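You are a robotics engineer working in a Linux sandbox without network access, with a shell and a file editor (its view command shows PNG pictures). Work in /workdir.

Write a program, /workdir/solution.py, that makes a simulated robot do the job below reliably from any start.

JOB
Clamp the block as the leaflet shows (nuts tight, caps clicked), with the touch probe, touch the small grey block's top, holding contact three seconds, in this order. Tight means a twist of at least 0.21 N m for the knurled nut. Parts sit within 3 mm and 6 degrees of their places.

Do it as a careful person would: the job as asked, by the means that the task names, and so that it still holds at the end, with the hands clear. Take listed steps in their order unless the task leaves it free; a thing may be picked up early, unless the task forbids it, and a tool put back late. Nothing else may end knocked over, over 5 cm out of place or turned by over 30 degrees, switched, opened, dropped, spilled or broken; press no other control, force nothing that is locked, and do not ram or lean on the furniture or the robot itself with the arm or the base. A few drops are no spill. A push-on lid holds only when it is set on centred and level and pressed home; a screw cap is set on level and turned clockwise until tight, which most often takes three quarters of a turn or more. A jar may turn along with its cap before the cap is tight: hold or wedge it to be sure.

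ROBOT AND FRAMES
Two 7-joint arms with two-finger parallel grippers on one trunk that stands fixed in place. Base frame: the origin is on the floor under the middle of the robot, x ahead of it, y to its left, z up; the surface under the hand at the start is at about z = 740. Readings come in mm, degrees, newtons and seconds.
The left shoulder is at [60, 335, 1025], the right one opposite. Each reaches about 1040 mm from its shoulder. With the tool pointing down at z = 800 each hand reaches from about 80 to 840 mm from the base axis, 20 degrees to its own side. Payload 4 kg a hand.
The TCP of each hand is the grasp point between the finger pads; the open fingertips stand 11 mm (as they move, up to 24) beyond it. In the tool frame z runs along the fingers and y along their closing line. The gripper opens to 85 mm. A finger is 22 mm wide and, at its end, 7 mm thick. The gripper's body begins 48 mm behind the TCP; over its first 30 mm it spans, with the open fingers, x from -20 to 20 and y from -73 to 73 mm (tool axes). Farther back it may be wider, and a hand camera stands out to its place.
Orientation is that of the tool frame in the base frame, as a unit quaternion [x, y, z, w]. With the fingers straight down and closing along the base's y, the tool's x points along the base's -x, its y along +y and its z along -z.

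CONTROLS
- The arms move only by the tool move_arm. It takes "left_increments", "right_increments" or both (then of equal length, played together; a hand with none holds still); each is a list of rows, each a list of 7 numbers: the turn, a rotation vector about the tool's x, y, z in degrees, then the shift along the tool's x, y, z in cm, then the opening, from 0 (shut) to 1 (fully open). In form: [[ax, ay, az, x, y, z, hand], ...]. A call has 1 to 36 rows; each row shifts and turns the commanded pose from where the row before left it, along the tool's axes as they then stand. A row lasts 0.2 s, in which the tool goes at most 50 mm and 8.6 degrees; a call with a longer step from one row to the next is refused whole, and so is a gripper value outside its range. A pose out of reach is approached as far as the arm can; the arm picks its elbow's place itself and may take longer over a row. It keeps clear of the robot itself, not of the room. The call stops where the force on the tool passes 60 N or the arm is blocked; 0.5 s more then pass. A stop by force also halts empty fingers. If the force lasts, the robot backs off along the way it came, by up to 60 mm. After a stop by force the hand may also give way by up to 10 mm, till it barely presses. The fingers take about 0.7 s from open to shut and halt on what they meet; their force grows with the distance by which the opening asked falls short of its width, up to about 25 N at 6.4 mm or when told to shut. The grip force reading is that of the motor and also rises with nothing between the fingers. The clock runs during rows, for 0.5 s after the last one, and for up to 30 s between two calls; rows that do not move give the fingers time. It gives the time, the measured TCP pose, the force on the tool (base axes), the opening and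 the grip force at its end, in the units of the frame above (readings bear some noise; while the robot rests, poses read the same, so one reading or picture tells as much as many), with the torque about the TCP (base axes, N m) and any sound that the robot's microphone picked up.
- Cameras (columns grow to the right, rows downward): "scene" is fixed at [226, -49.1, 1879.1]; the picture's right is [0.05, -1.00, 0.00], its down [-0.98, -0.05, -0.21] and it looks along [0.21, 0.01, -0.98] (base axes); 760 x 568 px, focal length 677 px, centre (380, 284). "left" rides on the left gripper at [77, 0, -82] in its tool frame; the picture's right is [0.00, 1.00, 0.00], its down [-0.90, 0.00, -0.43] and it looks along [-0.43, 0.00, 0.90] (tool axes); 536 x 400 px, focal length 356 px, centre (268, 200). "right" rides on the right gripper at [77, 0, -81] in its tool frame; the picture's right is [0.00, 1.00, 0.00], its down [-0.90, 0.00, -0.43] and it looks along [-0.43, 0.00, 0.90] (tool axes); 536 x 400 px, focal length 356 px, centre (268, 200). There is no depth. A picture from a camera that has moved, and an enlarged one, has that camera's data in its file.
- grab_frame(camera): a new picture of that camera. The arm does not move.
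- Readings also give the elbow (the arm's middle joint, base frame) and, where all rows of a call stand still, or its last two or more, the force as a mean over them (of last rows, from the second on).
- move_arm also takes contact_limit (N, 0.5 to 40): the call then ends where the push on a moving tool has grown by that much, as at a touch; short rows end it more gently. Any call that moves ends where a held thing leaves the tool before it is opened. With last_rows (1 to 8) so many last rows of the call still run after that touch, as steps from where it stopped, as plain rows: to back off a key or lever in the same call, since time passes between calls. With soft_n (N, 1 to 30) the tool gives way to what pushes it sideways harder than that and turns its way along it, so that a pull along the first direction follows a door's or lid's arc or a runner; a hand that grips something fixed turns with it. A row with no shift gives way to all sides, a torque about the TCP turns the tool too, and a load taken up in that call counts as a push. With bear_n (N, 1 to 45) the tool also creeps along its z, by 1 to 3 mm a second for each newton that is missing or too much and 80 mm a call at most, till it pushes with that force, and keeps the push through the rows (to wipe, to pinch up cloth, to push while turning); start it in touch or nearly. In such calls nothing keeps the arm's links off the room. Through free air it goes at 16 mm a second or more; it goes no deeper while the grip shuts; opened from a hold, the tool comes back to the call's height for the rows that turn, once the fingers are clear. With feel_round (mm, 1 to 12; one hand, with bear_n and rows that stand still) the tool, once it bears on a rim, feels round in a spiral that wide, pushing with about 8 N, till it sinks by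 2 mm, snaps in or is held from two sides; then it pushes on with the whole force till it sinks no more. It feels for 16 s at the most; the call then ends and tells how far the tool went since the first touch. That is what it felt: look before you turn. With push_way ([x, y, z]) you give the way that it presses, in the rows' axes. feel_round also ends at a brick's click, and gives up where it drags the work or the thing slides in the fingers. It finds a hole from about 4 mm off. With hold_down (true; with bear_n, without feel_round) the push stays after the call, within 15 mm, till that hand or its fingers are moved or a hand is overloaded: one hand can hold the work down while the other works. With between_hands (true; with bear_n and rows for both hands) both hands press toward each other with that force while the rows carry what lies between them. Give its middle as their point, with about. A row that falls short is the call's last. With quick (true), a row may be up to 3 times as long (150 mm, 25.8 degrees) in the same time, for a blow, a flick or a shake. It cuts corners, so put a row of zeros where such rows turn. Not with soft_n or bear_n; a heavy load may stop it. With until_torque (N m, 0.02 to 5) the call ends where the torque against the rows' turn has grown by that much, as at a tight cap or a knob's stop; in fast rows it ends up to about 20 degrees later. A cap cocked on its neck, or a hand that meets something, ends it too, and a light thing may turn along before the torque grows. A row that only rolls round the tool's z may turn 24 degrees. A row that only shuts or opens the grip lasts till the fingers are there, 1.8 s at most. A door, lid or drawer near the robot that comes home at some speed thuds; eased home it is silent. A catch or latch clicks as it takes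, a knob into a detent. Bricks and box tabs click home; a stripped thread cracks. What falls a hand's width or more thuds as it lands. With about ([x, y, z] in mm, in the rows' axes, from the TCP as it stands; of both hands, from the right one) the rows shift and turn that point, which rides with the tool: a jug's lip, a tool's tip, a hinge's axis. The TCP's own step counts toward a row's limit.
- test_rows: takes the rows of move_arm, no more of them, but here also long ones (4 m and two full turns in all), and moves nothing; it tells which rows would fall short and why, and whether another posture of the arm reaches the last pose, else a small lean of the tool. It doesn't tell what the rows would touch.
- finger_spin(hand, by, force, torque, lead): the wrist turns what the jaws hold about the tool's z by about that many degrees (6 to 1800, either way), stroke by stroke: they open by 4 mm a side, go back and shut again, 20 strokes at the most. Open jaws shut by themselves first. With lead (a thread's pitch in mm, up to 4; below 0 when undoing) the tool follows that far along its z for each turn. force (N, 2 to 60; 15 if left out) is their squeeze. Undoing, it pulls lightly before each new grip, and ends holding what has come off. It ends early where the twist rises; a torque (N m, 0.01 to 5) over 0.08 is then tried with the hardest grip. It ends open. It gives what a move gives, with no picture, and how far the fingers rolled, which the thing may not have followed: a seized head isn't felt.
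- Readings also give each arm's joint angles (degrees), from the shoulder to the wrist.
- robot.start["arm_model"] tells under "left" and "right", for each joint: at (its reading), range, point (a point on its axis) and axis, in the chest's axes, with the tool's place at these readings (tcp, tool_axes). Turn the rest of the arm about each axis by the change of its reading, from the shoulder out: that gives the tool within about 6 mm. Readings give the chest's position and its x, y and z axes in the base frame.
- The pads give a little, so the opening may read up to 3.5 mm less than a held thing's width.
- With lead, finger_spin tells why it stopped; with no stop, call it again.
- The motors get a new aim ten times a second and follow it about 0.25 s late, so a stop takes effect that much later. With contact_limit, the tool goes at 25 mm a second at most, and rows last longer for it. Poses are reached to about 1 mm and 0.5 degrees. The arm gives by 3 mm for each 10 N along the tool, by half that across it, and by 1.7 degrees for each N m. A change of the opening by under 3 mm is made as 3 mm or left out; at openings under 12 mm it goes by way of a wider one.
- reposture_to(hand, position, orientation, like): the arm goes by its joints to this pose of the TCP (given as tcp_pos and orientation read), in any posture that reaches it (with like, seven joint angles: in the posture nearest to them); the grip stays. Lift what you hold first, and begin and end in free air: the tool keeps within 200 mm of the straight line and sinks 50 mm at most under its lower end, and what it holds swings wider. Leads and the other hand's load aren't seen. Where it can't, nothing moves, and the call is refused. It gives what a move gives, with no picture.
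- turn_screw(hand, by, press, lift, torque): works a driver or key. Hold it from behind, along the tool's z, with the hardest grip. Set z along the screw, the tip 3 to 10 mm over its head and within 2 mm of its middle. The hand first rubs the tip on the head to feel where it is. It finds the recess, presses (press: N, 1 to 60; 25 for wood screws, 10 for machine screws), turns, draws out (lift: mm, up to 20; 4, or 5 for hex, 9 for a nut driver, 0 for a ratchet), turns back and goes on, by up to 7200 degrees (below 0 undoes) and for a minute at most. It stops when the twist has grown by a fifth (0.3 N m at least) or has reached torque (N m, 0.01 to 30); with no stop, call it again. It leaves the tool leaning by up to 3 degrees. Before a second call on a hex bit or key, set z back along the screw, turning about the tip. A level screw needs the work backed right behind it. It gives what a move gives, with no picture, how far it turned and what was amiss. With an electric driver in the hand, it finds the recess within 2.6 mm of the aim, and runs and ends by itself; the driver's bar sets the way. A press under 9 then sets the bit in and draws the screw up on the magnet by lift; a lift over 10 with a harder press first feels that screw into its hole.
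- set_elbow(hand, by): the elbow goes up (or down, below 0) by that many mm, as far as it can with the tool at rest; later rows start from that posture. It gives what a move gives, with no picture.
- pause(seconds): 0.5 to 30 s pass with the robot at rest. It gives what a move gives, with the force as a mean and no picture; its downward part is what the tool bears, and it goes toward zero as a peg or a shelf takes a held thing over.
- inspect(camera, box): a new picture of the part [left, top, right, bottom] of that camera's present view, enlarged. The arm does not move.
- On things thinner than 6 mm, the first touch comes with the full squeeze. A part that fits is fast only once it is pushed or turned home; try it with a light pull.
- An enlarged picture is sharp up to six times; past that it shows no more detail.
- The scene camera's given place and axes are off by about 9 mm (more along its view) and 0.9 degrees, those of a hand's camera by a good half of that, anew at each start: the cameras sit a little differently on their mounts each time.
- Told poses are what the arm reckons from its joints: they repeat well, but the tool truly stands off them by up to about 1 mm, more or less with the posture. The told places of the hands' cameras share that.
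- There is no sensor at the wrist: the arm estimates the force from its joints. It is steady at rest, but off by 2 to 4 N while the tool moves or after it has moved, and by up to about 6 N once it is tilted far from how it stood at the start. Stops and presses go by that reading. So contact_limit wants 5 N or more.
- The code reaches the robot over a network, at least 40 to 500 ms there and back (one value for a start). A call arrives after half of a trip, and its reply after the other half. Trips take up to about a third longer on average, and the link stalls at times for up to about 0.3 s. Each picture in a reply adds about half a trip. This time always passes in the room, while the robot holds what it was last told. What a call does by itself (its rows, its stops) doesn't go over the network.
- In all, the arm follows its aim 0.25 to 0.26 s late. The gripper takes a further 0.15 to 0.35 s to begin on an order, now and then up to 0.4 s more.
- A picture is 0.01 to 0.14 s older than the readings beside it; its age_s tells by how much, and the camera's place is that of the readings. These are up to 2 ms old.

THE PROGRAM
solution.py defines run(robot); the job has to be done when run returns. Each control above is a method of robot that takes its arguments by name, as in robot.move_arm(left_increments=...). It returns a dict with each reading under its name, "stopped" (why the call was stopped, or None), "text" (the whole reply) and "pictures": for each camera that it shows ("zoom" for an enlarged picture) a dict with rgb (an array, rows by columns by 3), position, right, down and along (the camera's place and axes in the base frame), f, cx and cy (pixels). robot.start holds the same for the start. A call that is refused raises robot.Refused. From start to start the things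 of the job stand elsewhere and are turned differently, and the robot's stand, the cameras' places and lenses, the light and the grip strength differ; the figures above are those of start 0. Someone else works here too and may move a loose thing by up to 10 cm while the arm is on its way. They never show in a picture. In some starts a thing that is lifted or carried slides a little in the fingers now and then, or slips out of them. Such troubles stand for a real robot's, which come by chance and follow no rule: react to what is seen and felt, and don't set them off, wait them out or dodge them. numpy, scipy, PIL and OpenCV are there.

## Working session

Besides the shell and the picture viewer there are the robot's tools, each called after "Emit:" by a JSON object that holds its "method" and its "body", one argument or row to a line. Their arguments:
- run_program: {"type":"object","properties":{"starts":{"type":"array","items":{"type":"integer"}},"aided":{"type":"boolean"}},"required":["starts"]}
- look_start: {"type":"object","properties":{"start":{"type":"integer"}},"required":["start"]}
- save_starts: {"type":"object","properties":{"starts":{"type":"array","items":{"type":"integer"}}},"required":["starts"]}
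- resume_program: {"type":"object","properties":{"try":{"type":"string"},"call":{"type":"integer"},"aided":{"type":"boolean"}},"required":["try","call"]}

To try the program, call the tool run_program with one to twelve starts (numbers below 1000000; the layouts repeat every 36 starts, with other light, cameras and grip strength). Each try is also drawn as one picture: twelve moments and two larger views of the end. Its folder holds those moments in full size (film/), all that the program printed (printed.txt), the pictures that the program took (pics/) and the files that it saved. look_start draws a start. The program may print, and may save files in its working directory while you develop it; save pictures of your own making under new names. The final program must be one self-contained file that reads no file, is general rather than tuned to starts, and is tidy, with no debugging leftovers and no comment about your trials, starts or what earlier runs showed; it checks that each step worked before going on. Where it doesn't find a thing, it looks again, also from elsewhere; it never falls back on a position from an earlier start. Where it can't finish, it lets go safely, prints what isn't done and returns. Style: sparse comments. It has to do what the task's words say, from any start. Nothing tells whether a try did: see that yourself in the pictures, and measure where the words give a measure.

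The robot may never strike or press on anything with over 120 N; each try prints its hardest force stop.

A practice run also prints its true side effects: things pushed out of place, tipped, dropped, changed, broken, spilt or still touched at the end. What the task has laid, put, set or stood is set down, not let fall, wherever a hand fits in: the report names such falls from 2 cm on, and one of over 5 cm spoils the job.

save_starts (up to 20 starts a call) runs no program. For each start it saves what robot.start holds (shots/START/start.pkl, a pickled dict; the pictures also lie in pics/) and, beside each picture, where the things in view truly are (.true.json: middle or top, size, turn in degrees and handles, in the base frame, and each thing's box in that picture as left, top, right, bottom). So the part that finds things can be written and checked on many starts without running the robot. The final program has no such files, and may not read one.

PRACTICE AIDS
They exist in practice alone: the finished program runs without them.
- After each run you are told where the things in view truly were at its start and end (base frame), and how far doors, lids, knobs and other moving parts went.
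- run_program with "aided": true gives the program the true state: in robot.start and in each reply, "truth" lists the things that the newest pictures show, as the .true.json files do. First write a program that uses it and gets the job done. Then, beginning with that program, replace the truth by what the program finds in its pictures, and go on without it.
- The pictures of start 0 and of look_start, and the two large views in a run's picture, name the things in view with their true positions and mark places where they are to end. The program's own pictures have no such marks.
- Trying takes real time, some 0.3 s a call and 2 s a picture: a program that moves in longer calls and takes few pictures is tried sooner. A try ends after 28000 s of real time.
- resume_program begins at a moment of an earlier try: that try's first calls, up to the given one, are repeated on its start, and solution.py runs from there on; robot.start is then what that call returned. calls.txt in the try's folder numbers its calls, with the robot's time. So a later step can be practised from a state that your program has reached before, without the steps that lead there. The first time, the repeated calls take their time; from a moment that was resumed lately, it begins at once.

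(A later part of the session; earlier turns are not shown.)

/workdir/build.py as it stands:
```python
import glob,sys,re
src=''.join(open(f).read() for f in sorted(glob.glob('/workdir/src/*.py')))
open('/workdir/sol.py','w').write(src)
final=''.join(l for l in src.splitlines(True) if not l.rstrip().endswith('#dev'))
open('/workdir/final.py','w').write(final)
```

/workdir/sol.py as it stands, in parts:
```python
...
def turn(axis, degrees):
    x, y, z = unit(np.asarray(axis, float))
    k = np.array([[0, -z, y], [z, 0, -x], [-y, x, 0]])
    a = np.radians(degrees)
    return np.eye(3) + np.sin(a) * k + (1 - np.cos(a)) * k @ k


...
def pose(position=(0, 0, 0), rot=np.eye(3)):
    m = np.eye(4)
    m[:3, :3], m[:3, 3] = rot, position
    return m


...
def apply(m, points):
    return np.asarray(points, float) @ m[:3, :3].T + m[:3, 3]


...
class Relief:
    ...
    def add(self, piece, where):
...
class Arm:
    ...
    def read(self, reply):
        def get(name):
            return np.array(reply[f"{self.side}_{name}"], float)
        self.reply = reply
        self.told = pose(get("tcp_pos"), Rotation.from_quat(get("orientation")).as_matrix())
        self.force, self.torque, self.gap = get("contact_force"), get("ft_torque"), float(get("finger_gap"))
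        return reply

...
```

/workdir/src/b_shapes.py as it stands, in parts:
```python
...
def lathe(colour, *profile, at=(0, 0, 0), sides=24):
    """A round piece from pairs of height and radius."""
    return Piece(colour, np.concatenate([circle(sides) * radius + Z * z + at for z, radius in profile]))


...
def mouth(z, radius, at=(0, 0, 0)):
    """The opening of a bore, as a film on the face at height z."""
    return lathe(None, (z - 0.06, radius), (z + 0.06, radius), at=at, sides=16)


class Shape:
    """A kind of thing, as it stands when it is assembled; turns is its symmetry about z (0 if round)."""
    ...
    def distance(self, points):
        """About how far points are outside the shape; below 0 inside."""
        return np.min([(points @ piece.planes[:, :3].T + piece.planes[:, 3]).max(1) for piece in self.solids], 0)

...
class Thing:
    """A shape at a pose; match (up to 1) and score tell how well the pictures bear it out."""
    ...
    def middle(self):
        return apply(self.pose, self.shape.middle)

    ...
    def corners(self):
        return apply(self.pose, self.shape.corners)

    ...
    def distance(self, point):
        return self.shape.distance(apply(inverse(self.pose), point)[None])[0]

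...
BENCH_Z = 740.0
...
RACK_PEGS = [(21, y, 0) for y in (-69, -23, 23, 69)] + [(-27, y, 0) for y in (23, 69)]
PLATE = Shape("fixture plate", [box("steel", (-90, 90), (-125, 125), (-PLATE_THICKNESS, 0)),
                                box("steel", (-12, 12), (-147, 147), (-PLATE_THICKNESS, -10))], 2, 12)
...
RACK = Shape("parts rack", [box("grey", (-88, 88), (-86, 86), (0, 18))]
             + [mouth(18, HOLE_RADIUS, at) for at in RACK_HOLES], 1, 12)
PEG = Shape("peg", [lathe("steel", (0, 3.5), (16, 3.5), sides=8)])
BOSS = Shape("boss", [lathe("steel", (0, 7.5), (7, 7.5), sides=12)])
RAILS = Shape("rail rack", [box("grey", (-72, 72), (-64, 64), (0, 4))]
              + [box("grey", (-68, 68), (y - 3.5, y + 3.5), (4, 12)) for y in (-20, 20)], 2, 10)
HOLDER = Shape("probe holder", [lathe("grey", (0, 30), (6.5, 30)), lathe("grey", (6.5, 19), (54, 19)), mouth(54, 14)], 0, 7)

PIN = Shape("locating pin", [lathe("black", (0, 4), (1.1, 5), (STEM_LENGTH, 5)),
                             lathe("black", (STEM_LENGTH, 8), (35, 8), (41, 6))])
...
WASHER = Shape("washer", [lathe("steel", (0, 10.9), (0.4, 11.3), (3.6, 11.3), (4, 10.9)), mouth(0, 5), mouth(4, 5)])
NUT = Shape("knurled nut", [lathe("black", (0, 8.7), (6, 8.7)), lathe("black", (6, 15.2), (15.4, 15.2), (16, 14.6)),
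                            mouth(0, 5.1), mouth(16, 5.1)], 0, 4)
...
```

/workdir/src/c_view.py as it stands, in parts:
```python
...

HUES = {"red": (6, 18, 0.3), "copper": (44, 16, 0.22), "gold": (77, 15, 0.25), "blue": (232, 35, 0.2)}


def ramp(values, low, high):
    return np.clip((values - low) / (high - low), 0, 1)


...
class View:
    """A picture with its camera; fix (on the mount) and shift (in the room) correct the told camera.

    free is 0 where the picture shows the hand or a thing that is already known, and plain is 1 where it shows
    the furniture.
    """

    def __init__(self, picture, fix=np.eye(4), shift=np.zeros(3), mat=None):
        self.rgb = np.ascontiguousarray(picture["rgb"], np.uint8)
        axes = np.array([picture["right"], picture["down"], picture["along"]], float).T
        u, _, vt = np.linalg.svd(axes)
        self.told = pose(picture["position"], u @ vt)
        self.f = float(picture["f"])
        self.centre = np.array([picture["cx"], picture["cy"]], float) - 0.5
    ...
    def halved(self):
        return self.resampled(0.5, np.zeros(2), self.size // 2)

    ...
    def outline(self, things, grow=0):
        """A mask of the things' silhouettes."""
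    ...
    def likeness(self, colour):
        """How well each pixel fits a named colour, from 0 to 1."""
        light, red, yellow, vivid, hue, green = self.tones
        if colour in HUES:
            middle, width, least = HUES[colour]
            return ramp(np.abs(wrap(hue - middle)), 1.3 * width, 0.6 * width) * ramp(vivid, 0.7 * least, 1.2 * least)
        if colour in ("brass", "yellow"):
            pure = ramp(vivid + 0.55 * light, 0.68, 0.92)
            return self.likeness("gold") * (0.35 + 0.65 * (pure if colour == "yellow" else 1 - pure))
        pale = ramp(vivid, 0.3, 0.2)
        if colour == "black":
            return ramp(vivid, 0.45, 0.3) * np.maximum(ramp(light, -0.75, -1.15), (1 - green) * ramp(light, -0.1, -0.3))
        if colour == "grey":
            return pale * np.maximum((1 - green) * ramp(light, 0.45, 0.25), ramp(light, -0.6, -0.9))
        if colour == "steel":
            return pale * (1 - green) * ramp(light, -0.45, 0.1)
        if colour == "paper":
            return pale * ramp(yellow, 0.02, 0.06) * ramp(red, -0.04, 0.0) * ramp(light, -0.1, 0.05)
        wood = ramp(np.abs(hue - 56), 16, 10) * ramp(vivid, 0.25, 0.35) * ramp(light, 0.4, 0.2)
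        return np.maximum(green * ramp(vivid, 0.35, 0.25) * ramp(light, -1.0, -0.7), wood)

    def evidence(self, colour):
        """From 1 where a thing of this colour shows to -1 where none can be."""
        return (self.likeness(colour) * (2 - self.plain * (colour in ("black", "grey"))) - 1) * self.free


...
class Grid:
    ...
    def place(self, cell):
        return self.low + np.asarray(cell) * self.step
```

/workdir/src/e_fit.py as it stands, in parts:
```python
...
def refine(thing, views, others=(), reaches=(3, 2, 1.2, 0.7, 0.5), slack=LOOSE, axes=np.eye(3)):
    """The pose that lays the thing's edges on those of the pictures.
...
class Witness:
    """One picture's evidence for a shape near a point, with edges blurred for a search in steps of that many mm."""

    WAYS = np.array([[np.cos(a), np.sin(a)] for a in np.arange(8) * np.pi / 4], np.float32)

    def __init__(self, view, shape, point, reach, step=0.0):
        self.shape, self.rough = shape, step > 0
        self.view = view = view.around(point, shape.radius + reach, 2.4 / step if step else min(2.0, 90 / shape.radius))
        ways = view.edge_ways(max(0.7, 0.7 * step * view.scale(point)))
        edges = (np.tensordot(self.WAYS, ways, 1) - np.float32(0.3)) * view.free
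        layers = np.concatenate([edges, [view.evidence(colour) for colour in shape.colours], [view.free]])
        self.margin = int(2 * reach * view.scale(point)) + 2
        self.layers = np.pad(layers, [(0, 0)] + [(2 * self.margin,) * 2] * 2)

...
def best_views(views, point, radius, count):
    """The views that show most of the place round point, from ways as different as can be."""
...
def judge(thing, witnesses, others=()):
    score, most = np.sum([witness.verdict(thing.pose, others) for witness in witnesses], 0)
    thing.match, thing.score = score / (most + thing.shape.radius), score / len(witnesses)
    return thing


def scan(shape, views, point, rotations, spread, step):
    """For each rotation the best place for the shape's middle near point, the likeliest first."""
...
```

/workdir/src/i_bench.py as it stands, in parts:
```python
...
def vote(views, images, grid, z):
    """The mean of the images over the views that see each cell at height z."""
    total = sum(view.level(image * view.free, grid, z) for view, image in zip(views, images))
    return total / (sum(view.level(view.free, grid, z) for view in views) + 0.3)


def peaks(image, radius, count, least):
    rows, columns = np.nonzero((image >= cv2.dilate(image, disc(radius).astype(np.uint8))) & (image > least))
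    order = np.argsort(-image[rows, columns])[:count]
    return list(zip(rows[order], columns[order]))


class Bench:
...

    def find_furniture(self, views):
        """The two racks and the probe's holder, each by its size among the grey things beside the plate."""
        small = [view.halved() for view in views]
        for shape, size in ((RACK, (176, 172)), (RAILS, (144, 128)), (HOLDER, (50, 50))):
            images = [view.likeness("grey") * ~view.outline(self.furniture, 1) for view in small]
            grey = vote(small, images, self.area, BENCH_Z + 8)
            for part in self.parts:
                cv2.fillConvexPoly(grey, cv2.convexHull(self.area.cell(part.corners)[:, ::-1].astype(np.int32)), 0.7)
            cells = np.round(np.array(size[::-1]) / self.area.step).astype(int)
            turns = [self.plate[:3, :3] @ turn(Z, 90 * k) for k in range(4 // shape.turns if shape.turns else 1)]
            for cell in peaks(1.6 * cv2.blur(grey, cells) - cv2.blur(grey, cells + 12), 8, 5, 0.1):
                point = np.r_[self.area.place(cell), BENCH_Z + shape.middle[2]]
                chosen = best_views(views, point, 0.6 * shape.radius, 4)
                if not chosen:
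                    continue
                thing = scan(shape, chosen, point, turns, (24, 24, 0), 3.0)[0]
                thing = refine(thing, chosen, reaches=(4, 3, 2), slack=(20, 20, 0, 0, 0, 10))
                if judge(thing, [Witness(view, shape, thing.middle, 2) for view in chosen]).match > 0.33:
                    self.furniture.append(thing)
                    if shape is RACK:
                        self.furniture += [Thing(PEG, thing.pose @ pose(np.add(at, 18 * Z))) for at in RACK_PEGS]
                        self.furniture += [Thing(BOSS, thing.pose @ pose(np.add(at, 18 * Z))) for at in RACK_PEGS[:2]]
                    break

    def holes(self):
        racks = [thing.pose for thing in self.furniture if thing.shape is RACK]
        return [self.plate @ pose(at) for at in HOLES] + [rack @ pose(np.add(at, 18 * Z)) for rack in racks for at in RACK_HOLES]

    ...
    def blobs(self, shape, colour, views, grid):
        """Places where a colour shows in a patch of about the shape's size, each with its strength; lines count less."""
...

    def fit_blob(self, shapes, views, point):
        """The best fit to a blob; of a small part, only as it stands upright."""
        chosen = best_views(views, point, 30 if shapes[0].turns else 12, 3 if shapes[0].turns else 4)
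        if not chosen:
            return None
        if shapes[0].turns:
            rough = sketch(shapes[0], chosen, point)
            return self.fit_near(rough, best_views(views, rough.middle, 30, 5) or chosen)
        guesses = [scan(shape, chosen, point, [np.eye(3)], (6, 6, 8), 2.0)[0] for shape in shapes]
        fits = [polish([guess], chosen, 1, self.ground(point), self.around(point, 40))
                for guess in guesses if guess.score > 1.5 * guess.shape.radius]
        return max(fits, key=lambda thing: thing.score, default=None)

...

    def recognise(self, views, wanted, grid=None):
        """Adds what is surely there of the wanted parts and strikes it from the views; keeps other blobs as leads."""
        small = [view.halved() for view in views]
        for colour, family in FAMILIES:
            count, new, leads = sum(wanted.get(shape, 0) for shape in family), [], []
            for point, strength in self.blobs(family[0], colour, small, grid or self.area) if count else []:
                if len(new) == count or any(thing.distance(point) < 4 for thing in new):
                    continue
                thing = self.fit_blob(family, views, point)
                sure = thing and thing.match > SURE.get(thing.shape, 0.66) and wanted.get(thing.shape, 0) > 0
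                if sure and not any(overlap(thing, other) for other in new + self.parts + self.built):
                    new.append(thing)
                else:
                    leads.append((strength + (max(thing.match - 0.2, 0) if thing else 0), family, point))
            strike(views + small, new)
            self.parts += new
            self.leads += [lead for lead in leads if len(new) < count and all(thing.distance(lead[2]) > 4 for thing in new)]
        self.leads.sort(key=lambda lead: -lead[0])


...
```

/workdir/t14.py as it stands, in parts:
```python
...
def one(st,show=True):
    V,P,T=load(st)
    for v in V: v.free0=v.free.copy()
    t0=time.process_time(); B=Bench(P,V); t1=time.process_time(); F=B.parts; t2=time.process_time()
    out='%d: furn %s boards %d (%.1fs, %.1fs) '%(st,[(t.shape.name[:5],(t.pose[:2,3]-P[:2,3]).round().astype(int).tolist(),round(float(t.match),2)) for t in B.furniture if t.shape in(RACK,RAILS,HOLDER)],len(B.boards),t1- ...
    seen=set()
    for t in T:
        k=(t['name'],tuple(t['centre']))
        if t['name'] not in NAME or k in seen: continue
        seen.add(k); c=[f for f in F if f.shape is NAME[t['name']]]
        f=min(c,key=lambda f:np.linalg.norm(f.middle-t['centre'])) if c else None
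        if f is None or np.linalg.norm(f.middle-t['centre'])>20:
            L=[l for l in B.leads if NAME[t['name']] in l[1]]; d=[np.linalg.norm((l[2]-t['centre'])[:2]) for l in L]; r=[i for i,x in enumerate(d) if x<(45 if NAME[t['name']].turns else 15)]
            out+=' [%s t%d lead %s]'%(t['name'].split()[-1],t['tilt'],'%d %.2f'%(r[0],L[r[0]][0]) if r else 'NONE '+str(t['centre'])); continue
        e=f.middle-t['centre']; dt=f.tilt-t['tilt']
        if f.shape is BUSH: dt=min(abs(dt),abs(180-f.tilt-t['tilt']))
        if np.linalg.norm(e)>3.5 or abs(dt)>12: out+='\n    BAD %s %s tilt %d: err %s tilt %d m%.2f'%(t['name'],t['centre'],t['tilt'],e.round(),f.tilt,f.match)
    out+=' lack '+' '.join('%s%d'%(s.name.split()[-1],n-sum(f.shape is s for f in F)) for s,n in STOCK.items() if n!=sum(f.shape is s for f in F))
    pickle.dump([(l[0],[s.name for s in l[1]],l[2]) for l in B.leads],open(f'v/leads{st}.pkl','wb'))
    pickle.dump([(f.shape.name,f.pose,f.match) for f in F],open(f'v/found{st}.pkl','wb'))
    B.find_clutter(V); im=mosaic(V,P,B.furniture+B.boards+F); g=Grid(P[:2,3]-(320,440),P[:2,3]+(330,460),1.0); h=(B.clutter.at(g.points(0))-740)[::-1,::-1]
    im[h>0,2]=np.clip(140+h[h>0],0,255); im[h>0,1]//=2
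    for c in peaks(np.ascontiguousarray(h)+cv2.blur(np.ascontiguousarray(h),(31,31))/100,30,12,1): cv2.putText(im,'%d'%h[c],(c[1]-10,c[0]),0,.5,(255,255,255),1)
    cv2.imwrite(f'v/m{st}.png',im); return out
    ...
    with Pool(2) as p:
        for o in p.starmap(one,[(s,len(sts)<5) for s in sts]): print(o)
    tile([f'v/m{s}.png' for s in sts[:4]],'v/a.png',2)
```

View /workdir/v/a.png

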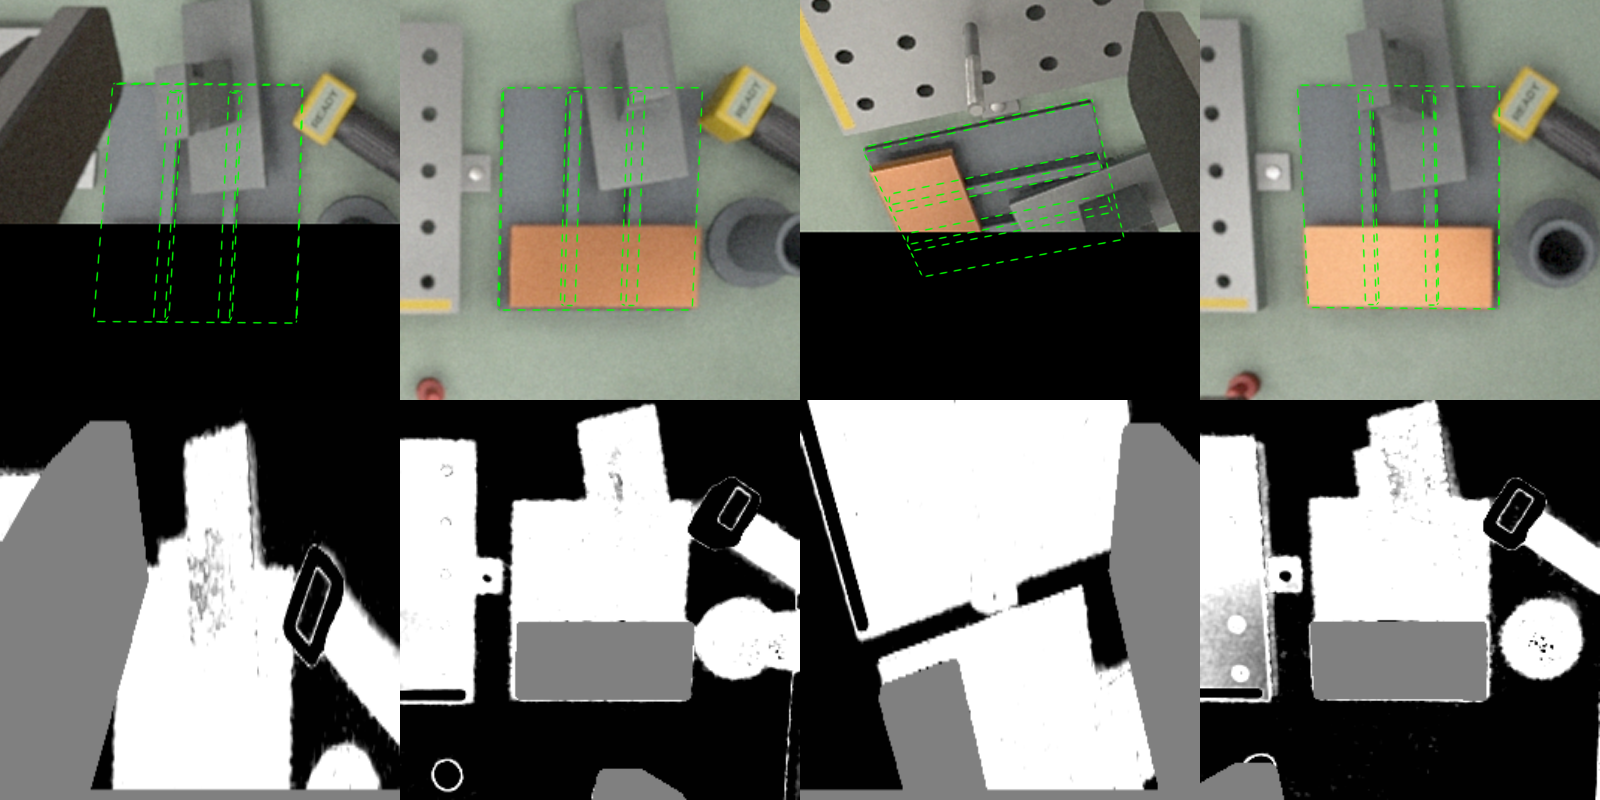

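```bash
cd /workdir; cat > ed.py <<'E'
import sys
def sub(f,a,b,n=1):
    p='/workdir/src/'+f; s=open(p).read()
    assert s.count(a)>=1,(f,a[:60])
    assert n==0 or s.count(a)==n,(f,a[:60],s.count(a))
    open(p,'w').write(s.replace(a,b))
def between(f,a,b,new):
    """replace from the start of a up to (not including) b"""
    p='/workdir/src/'+f; s=open(p).read()
    i=s.index(a); j=s.index(b,i+1) if b else len(s)
    open(p,'w').write(s[:i]+new+s[j:])
E
python3 - <<'E'
from ed import *
sub('b_shapes.py','''mouth(54, 14)], 0, 7)
''','''mouth(54, 14)], 0, 7)
CAN = Shape("can", [lathe("pale", (0, 28), (96, 28)), mouth(96, 24)], 0, 7)
''')
sub('c_view.py','''    the furniture.
    """''','''    the furniture. Between the fingers a thing is shaded, so its lightness tells nothing.
    """''')
sub('c_view.py','''"blue": (232, 35, 0.2)}
''','''"blue": (232, 35, 0.2)}
SHADED = {"yellow": "gold", "brass": "gold", "steel": "pale", "grey": "pale"}
''')
sub('c_view.py','''        pale = ramp(vivid, 0.3, 0.2)
''','''        pale = ramp(vivid, 0.3, 0.2)
        if colour == "pale":
            return pale * (1 - 0.6 * green)
''')
sub('c_view.py','''    free is 0 where the picture shows the hand or a thing that is already known, and plain is 1 where it shows
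    the furniture. Between the fingers a thing is shaded, so its lightness tells nothing.
''','''    free is 0 where the picture shows the hand or a thing that is already known, and plain is 1 where it shows
    the furniture.
''')
sub('e_fit.py','''    """One picture's evidence for a shape near a point, with edges blurred for a search in steps of that many mm."""
''','''    """One picture's evidence for a shape near a point, with edges blurred for a search in steps of that many mm.

    Of a shaded thing, as between the fingers, the lightness tells nothing.
    """
''')
sub('e_fit.py','reach, step=0.0):','reach, step=0.0, shaded=False):')
sub('e_fit.py','''        layers = np.concatenate([edges, [view.evidence(colour) for colour in shape.colours], [view.free]])
''','''        colours = [SHADED.get(colour, colour) for colour in shape.colours] if shaded else shape.colours
        layers = np.concatenate([edges, [view.evidence(colour) for colour in colours], [view.free]])
''')
between('i_bench.py','    def find_furniture','    def holes','''    def find_furniture(self, views):
        """The racks, the probe's holder and the can, each by its size among the grey things beside the plate."""
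        small = [view.halved() for view in views]
        for shape, size, level in ((RACK, (176, 172), 8), (RAILS, (144, 128), 8), (HOLDER, (50, 50), 8), (CAN, (52, 52), 96)):
            images = [view.likeness("grey") * ~view.outline(self.furniture, 1) for view in small]
            grey = vote(small, images, self.area, BENCH_Z + level)
            for part in self.parts:
                cv2.fillConvexPoly(grey, cv2.convexHull(self.area.cell(part.corners)[:, ::-1].astype(np.int32)), 0.7)
            cells = np.round(np.array(size[::-1]) / self.area.step).astype(int)
            turns = [self.plate[:3, :3] @ turn(Z, 90 * k) for k in range(4 // shape.turns if shape.turns else 1)]
            fits = []
            for cell in peaks(1.6 * cv2.blur(grey, cells) - cv2.blur(grey, cells + 12), 8, 6, 0.1):
                point = np.r_[self.area.place(cell), BENCH_Z + shape.middle[2]]
                chosen = best_views(views, point, 0.6 * shape.radius, 4)
                if chosen and all(fit.match < 0.45 for fit in fits):
                    thing = scan(shape, chosen, point, turns, (24, 24, 0), 3.0)[0]
                    thing = refine(thing, chosen, reaches=(4, 3, 2), slack=(20, 20, 0, 0, 0, 10))
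                    fits.append(judge(thing, [Witness(view, shape, thing.middle, 2) for view in chosen]))
            for thing in sorted((fit for fit in fits if fit.match > 0.15), key=lambda fit: fit.match)[-1:]:
                self.furniture.append(thing)
                if shape is RACK:
                    self.furniture += [Thing(PEG, thing.pose @ pose(np.add(at, 18 * Z))) for at in RACK_PEGS]
                    self.furniture += [Thing(BOSS, thing.pose @ pose(np.add(at, 18 * Z))) for at in RACK_PEGS[:2]]

''')
sub('i_bench.py','''    def fit_blob(self''','''    def outlines(self, shape, views):
        """Places on the furniture where an upright shape's outline shows, for where its colour does not stand out."""
        found = []
        for top in [thing for thing in self.furniture if thing.shape in (PLATE, RACK, RAILS)]:
            half = top.shape.pieces[0].corners.max(0)
            lift = 12 * (top.shape is PLATE and bool(self.built))
            for x, y in itertools.product(*[np.arange(30 - end, end + 20, 60) for end in half[:2]]):
                point = apply(top.pose, (x, y, half[2] + shape.middle[2] + lift))
                chosen = best_views(views, point, 30, 4)
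                found += scan(shape, chosen, point, [np.eye(3)], (30, 30, max(lift, 6)), 2.0) if chosen else []
        return [(thing.middle, 0.1) for thing in sorted(found, key=lambda thing: -thing.score)[:4]]

    def fit_blob(self''')
sub('i_bench.py','''            for point, strength in self.blobs(family[0], colour, small, grid or self.area) if count else []:
                if len(new) == count or any(thing.distance(point) < 4 for thing in new):
                    continue
''','''            for point, strength in self.candidates(colour, family, views, small) if count > 0 else []:
                if len(new) == count:
                    break
                if any(thing.distance(point) < 4 for thing in new):
                    continue
''')
sub('i_bench.py','''    def recognise(self, views, wanted, grid=None):''','''    def candidates(self, colour, family, views, small):
        yield from self.blobs(family[0], colour, small, self.area)
        if family[-1] in (WASHER, NUT):
            yield from self.outlines(family[-1], views)

    def recognise(self, views, wanted):''')
E
sed -i 's/for t in B.furniture if t.shape in(RACK,RAILS,HOLDER)\]/for t in B.furniture if t.shape in(RACK,RAILS,HOLDER,CAN)]/; s/len(sts)<5/True/' t14.py
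python3 build.py; time python3 t14.py | cut -c1-400
```

```text
0: furn [('parts', [-3, 240], 0.65), ('rail ', [-17, -218], 0.63), ('probe', [-45, -320], 0.67), ('can', [-10, 390], 0.41)] boards 3 (17.9s, 0.0s)  [block t3 lead 0 0.92] [cap t0 lead 0 0.94] lack block1 cap1
11: furn [('parts', [-3, 240], 0.67), ('rail ', [-18, -218], 0.7), ('probe', [-45, -320], 0.72), ('can', [-10, 390], 0.49)] boards 3 (17.1s, 0.0s)  [pin t90 lead 1 0.65] [block t0 lead 0 1.03] [nut t39 lead 0 0.79] lack block1 nut1 pin1
12: furn [('parts', [-2, 240], 0.67), ('rail ', [-18, -218], 0.35), ('probe', [-45, -320], 0.62), ('can', [-10, 390], 0.41)] boards 3 (22.9s, 0.0s)  [block t7 lead 0 0.72] [post t72 lead 0 0.80] lack block1 post1 nut1
13: furn [('parts', [-3, 240], 0.69), ('rail ', [-17, -218], 0.6), ('probe', [-45, -320], 0.66), ('can', [-10, 390], 0.43)] boards 3 (17.0s, 0.0s)  [pin t90 lead 0 0.67] [block t0 lead 0 0.86] lack block1 pin1
14: furn [('parts', [-3, 240], 0.68), ('rail ', [-18, -218], 0.7), ('probe', [-45, -320], 0.67), ('can', [-10, 390], 0.5)] boards 3 (18.2s, 0.0s)  [block t10 lead 0 0.74] [clamp t0 lead 0 0.63] [nut t0 lead 0 0.89] [cap t0 lead 1 0.88] lack block1 clamp1 cap2 nut1
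15: furn [('parts', [-3, 240], 0.6), ('rail ', [-18, -218], 0.64), ('probe', [-45, -320], 0.67), ('can', [-10, 390], 0.51)] boards 3 (22.9s, 0.0s)  [pin t90 lead 0 0.65] [block t0 lead 0 1.03] [post t180 lead 0 1.01] lack block1 post1 cap1 pin1
18: furn [('parts', [-3, 240], 0.66), ('rail ', [-18, -218], 0.45), ('probe', [-45, -320], 0.67), ('can', [-10, 391], 0.47)] boards 3 (19.5s, 0.0s)  [pin t90 lead 0 0.67] [pin t45 lead 1 0.60] [block t19 lead 0 0.78] lack block1 cap1 pin2
4: furn [('parts', [-3, 240], 0.62), ('rail ', [-18, -218], 0.61), ('probe', [-45, -320], 0.66), ('can', [-11, 389], 0.53)] boards 3 (23.7s, 0.0s)  [pin t90 lead 1 0.66] [block t0 lead 0 0.74] [clamp t0 lead 0 0.52] [nut t0 lead 0 0.98] [cap t0 lead 0 1.07] lack block1 clamp1 cap2 nut1 pin1
6: furn [('parts', [-2, 240], 0.66), ('rail ', [-18, -218], 0.66), ('probe', [-45, -320], 0.68), ('can', [-9, 390], 0.51)] boards 3 (18.9s, 0.0s)  [pin t90 lead 0 0.66] [block t0 lead 0 0.97] [post t180 lead 0 0.97] lack block1 post1 pin1
7: furn [('parts', [-3, 241], 0.65), ('rail ', [-17, -218], 0.6), ('probe', [-45, -320], 0.7), ('can', [-10, 390], 0.51)] boards 3 (19.3s, 0.0s)  [pin t90 lead 2 0.59] [pin t0 lead 0 0.60] [block t0 lead 0 0.88] [clamp t0 lead 0 0.60] [cap t0 lead 1 1.01] lack block1 clamp1 cap2 pin2
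8: furn [('parts', [-3, 240], 0.63), ('rail ', [-18, -218], 0.53), ('probe', [-45, -320], 0.66), ('can', [-11, 390], 0.44)] boards 3 (14.6s, 0.0s)  [block t0 lead 0 0.83] [post t55 lead 0 0.92] [cap t0 lead 0 1.10] lack block1 post1 cap2
9: furn [('parts', [-3, 240], 0.66), ('rail ', [-18, -218], 0.65), ('probe', [-45, -320], 0.69), ('can', [-10, 390], 0.41)] boards 3 (16.0s, 0.0s)  [block t5 lead 0 0.91] [bush t90 lead 2 0.82] [cap t0 lead 0 1.07] lack block1 bush1 cap2
19: furn [('parts', [-3, 240], 0.65), ('rail ', [-18, -218], 0.27), ('probe', [-45, -320], 0.57), ('can', [-11, 390], 0.42)] boards 3 (22.8s, 0.0s)  [block t16 lead 0 0.84] [post t180 lead 0 0.89] [cap t90 lead 0 1.05] [nut t90 lead 0 0.68] lack block1 post1 cap2 nut1
21: furn [('parts', [-3, 240], 0.6), ('rail ', [-18, -218], 0.6), ('probe', [-45, -320], 0.64), ('can', [-10, 390], 0.49)] boards 3 (17.3s, 0.0s)  [pin t45 lead 2 0.65] [pin t0 lead 3 0.61] [block t7 lead 0 0.81] [nut t0 lead 1 1.03] lack block1 cap1 nut2 pin2
22: furn [('parts', [-3, 240], 0.66), ('rail ', [-18, -218], 0.48), ('probe', [-45, -320], 0.62), ('can', [-10, 390], 0.5)] boards 3 (21.8s, 0.0s)  [block t14 lead 0 0.77] [nut t33 lead 0 1.01] [cap t0 lead 0 1.10] lack block1 cap1 nut1
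25: furn [('parts', [-3, 240], 0.59), ('rail ', [-18, -218], 0.53), ('probe', [-45, -320], 0.65), ('can', [-10, 390], 0.48)] boards 3 (21.3s, 0.0s)  [block t13 lead 0 0.80] [post t71 lead 0 0.83] [nut t0 lead 0 0.93] [cap t89 lead 0 0.79] lack block1 post1 cap1 nut1
28: furn [('parts', [-3, 240], 0.67), ('rail ', [-18, -218], 0.63), ('probe', [-45, -320], 0.66), ('can', [-10, 390], 0.41)] boards 3 (20.5s, 0.0s)  [pin t90 lead 0 0.66] [block t2 lead 0 0.87] [cap t0 lead 0 1.00] lack block1 cap1 pin1
29: furn [('parts', [-3, 240], 0.62), ('rail ', [-18, -218], 0.55), ('probe', [-44, -320], 0.58), ('can', [-10, 390], 0.48)] boards 3 (19.7s, 0.0s)  [block t15 lead 0 0.72] lack block1
31: furn [('parts', [-3, 240], 0.68), ('rail ', [-17, -218], 0.38), ('probe', [-44, -320], 0.58), ('can', [-10, 390], 0.53)] boards 3 (26.2s, 0.0s)  [pin t51 lead 0 0.63] [block t0 lead 0 0.87] [post t72 lead 0 0.72] [cap t0 lead 1 1.07] lack block1 post1 cap2 pin1
32: furn [('parts', [-3, 240], 0.62), ('rail ', [-18, -218], 0.57), ('probe', [-45, -320], 0.61), ('can', [-10, 390], 0.47)] boards 3 (18.9s, 0.0s)  [pin t0 lead 1 0.57] [block t0 lead 0 0.94] [nut t124 lead 0 0.64] [cap t0 lead 1 1.08] lack block1 cap2 nut1 pin1
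34: furn [('parts', [-3, 240], 0.64), ('rail ', [-18, -218], 0.47), ('probe', [-45, -320], 0.58), ('can', [-10, 390], 0.48)] boards 3 (19.8s, 0.0s)  [pin t90 lead 1 0.66] [block t14 lead 0 1.03] [post t0 lead 0 1.11] [clamp t0 lead 0 0.58] [cap t0 lead 1 0.75] lack block1 clamp1 post1 cap2 nut1 pin1
real	4m53.676s
user	7m48.941s
sys	0m18.882s
```

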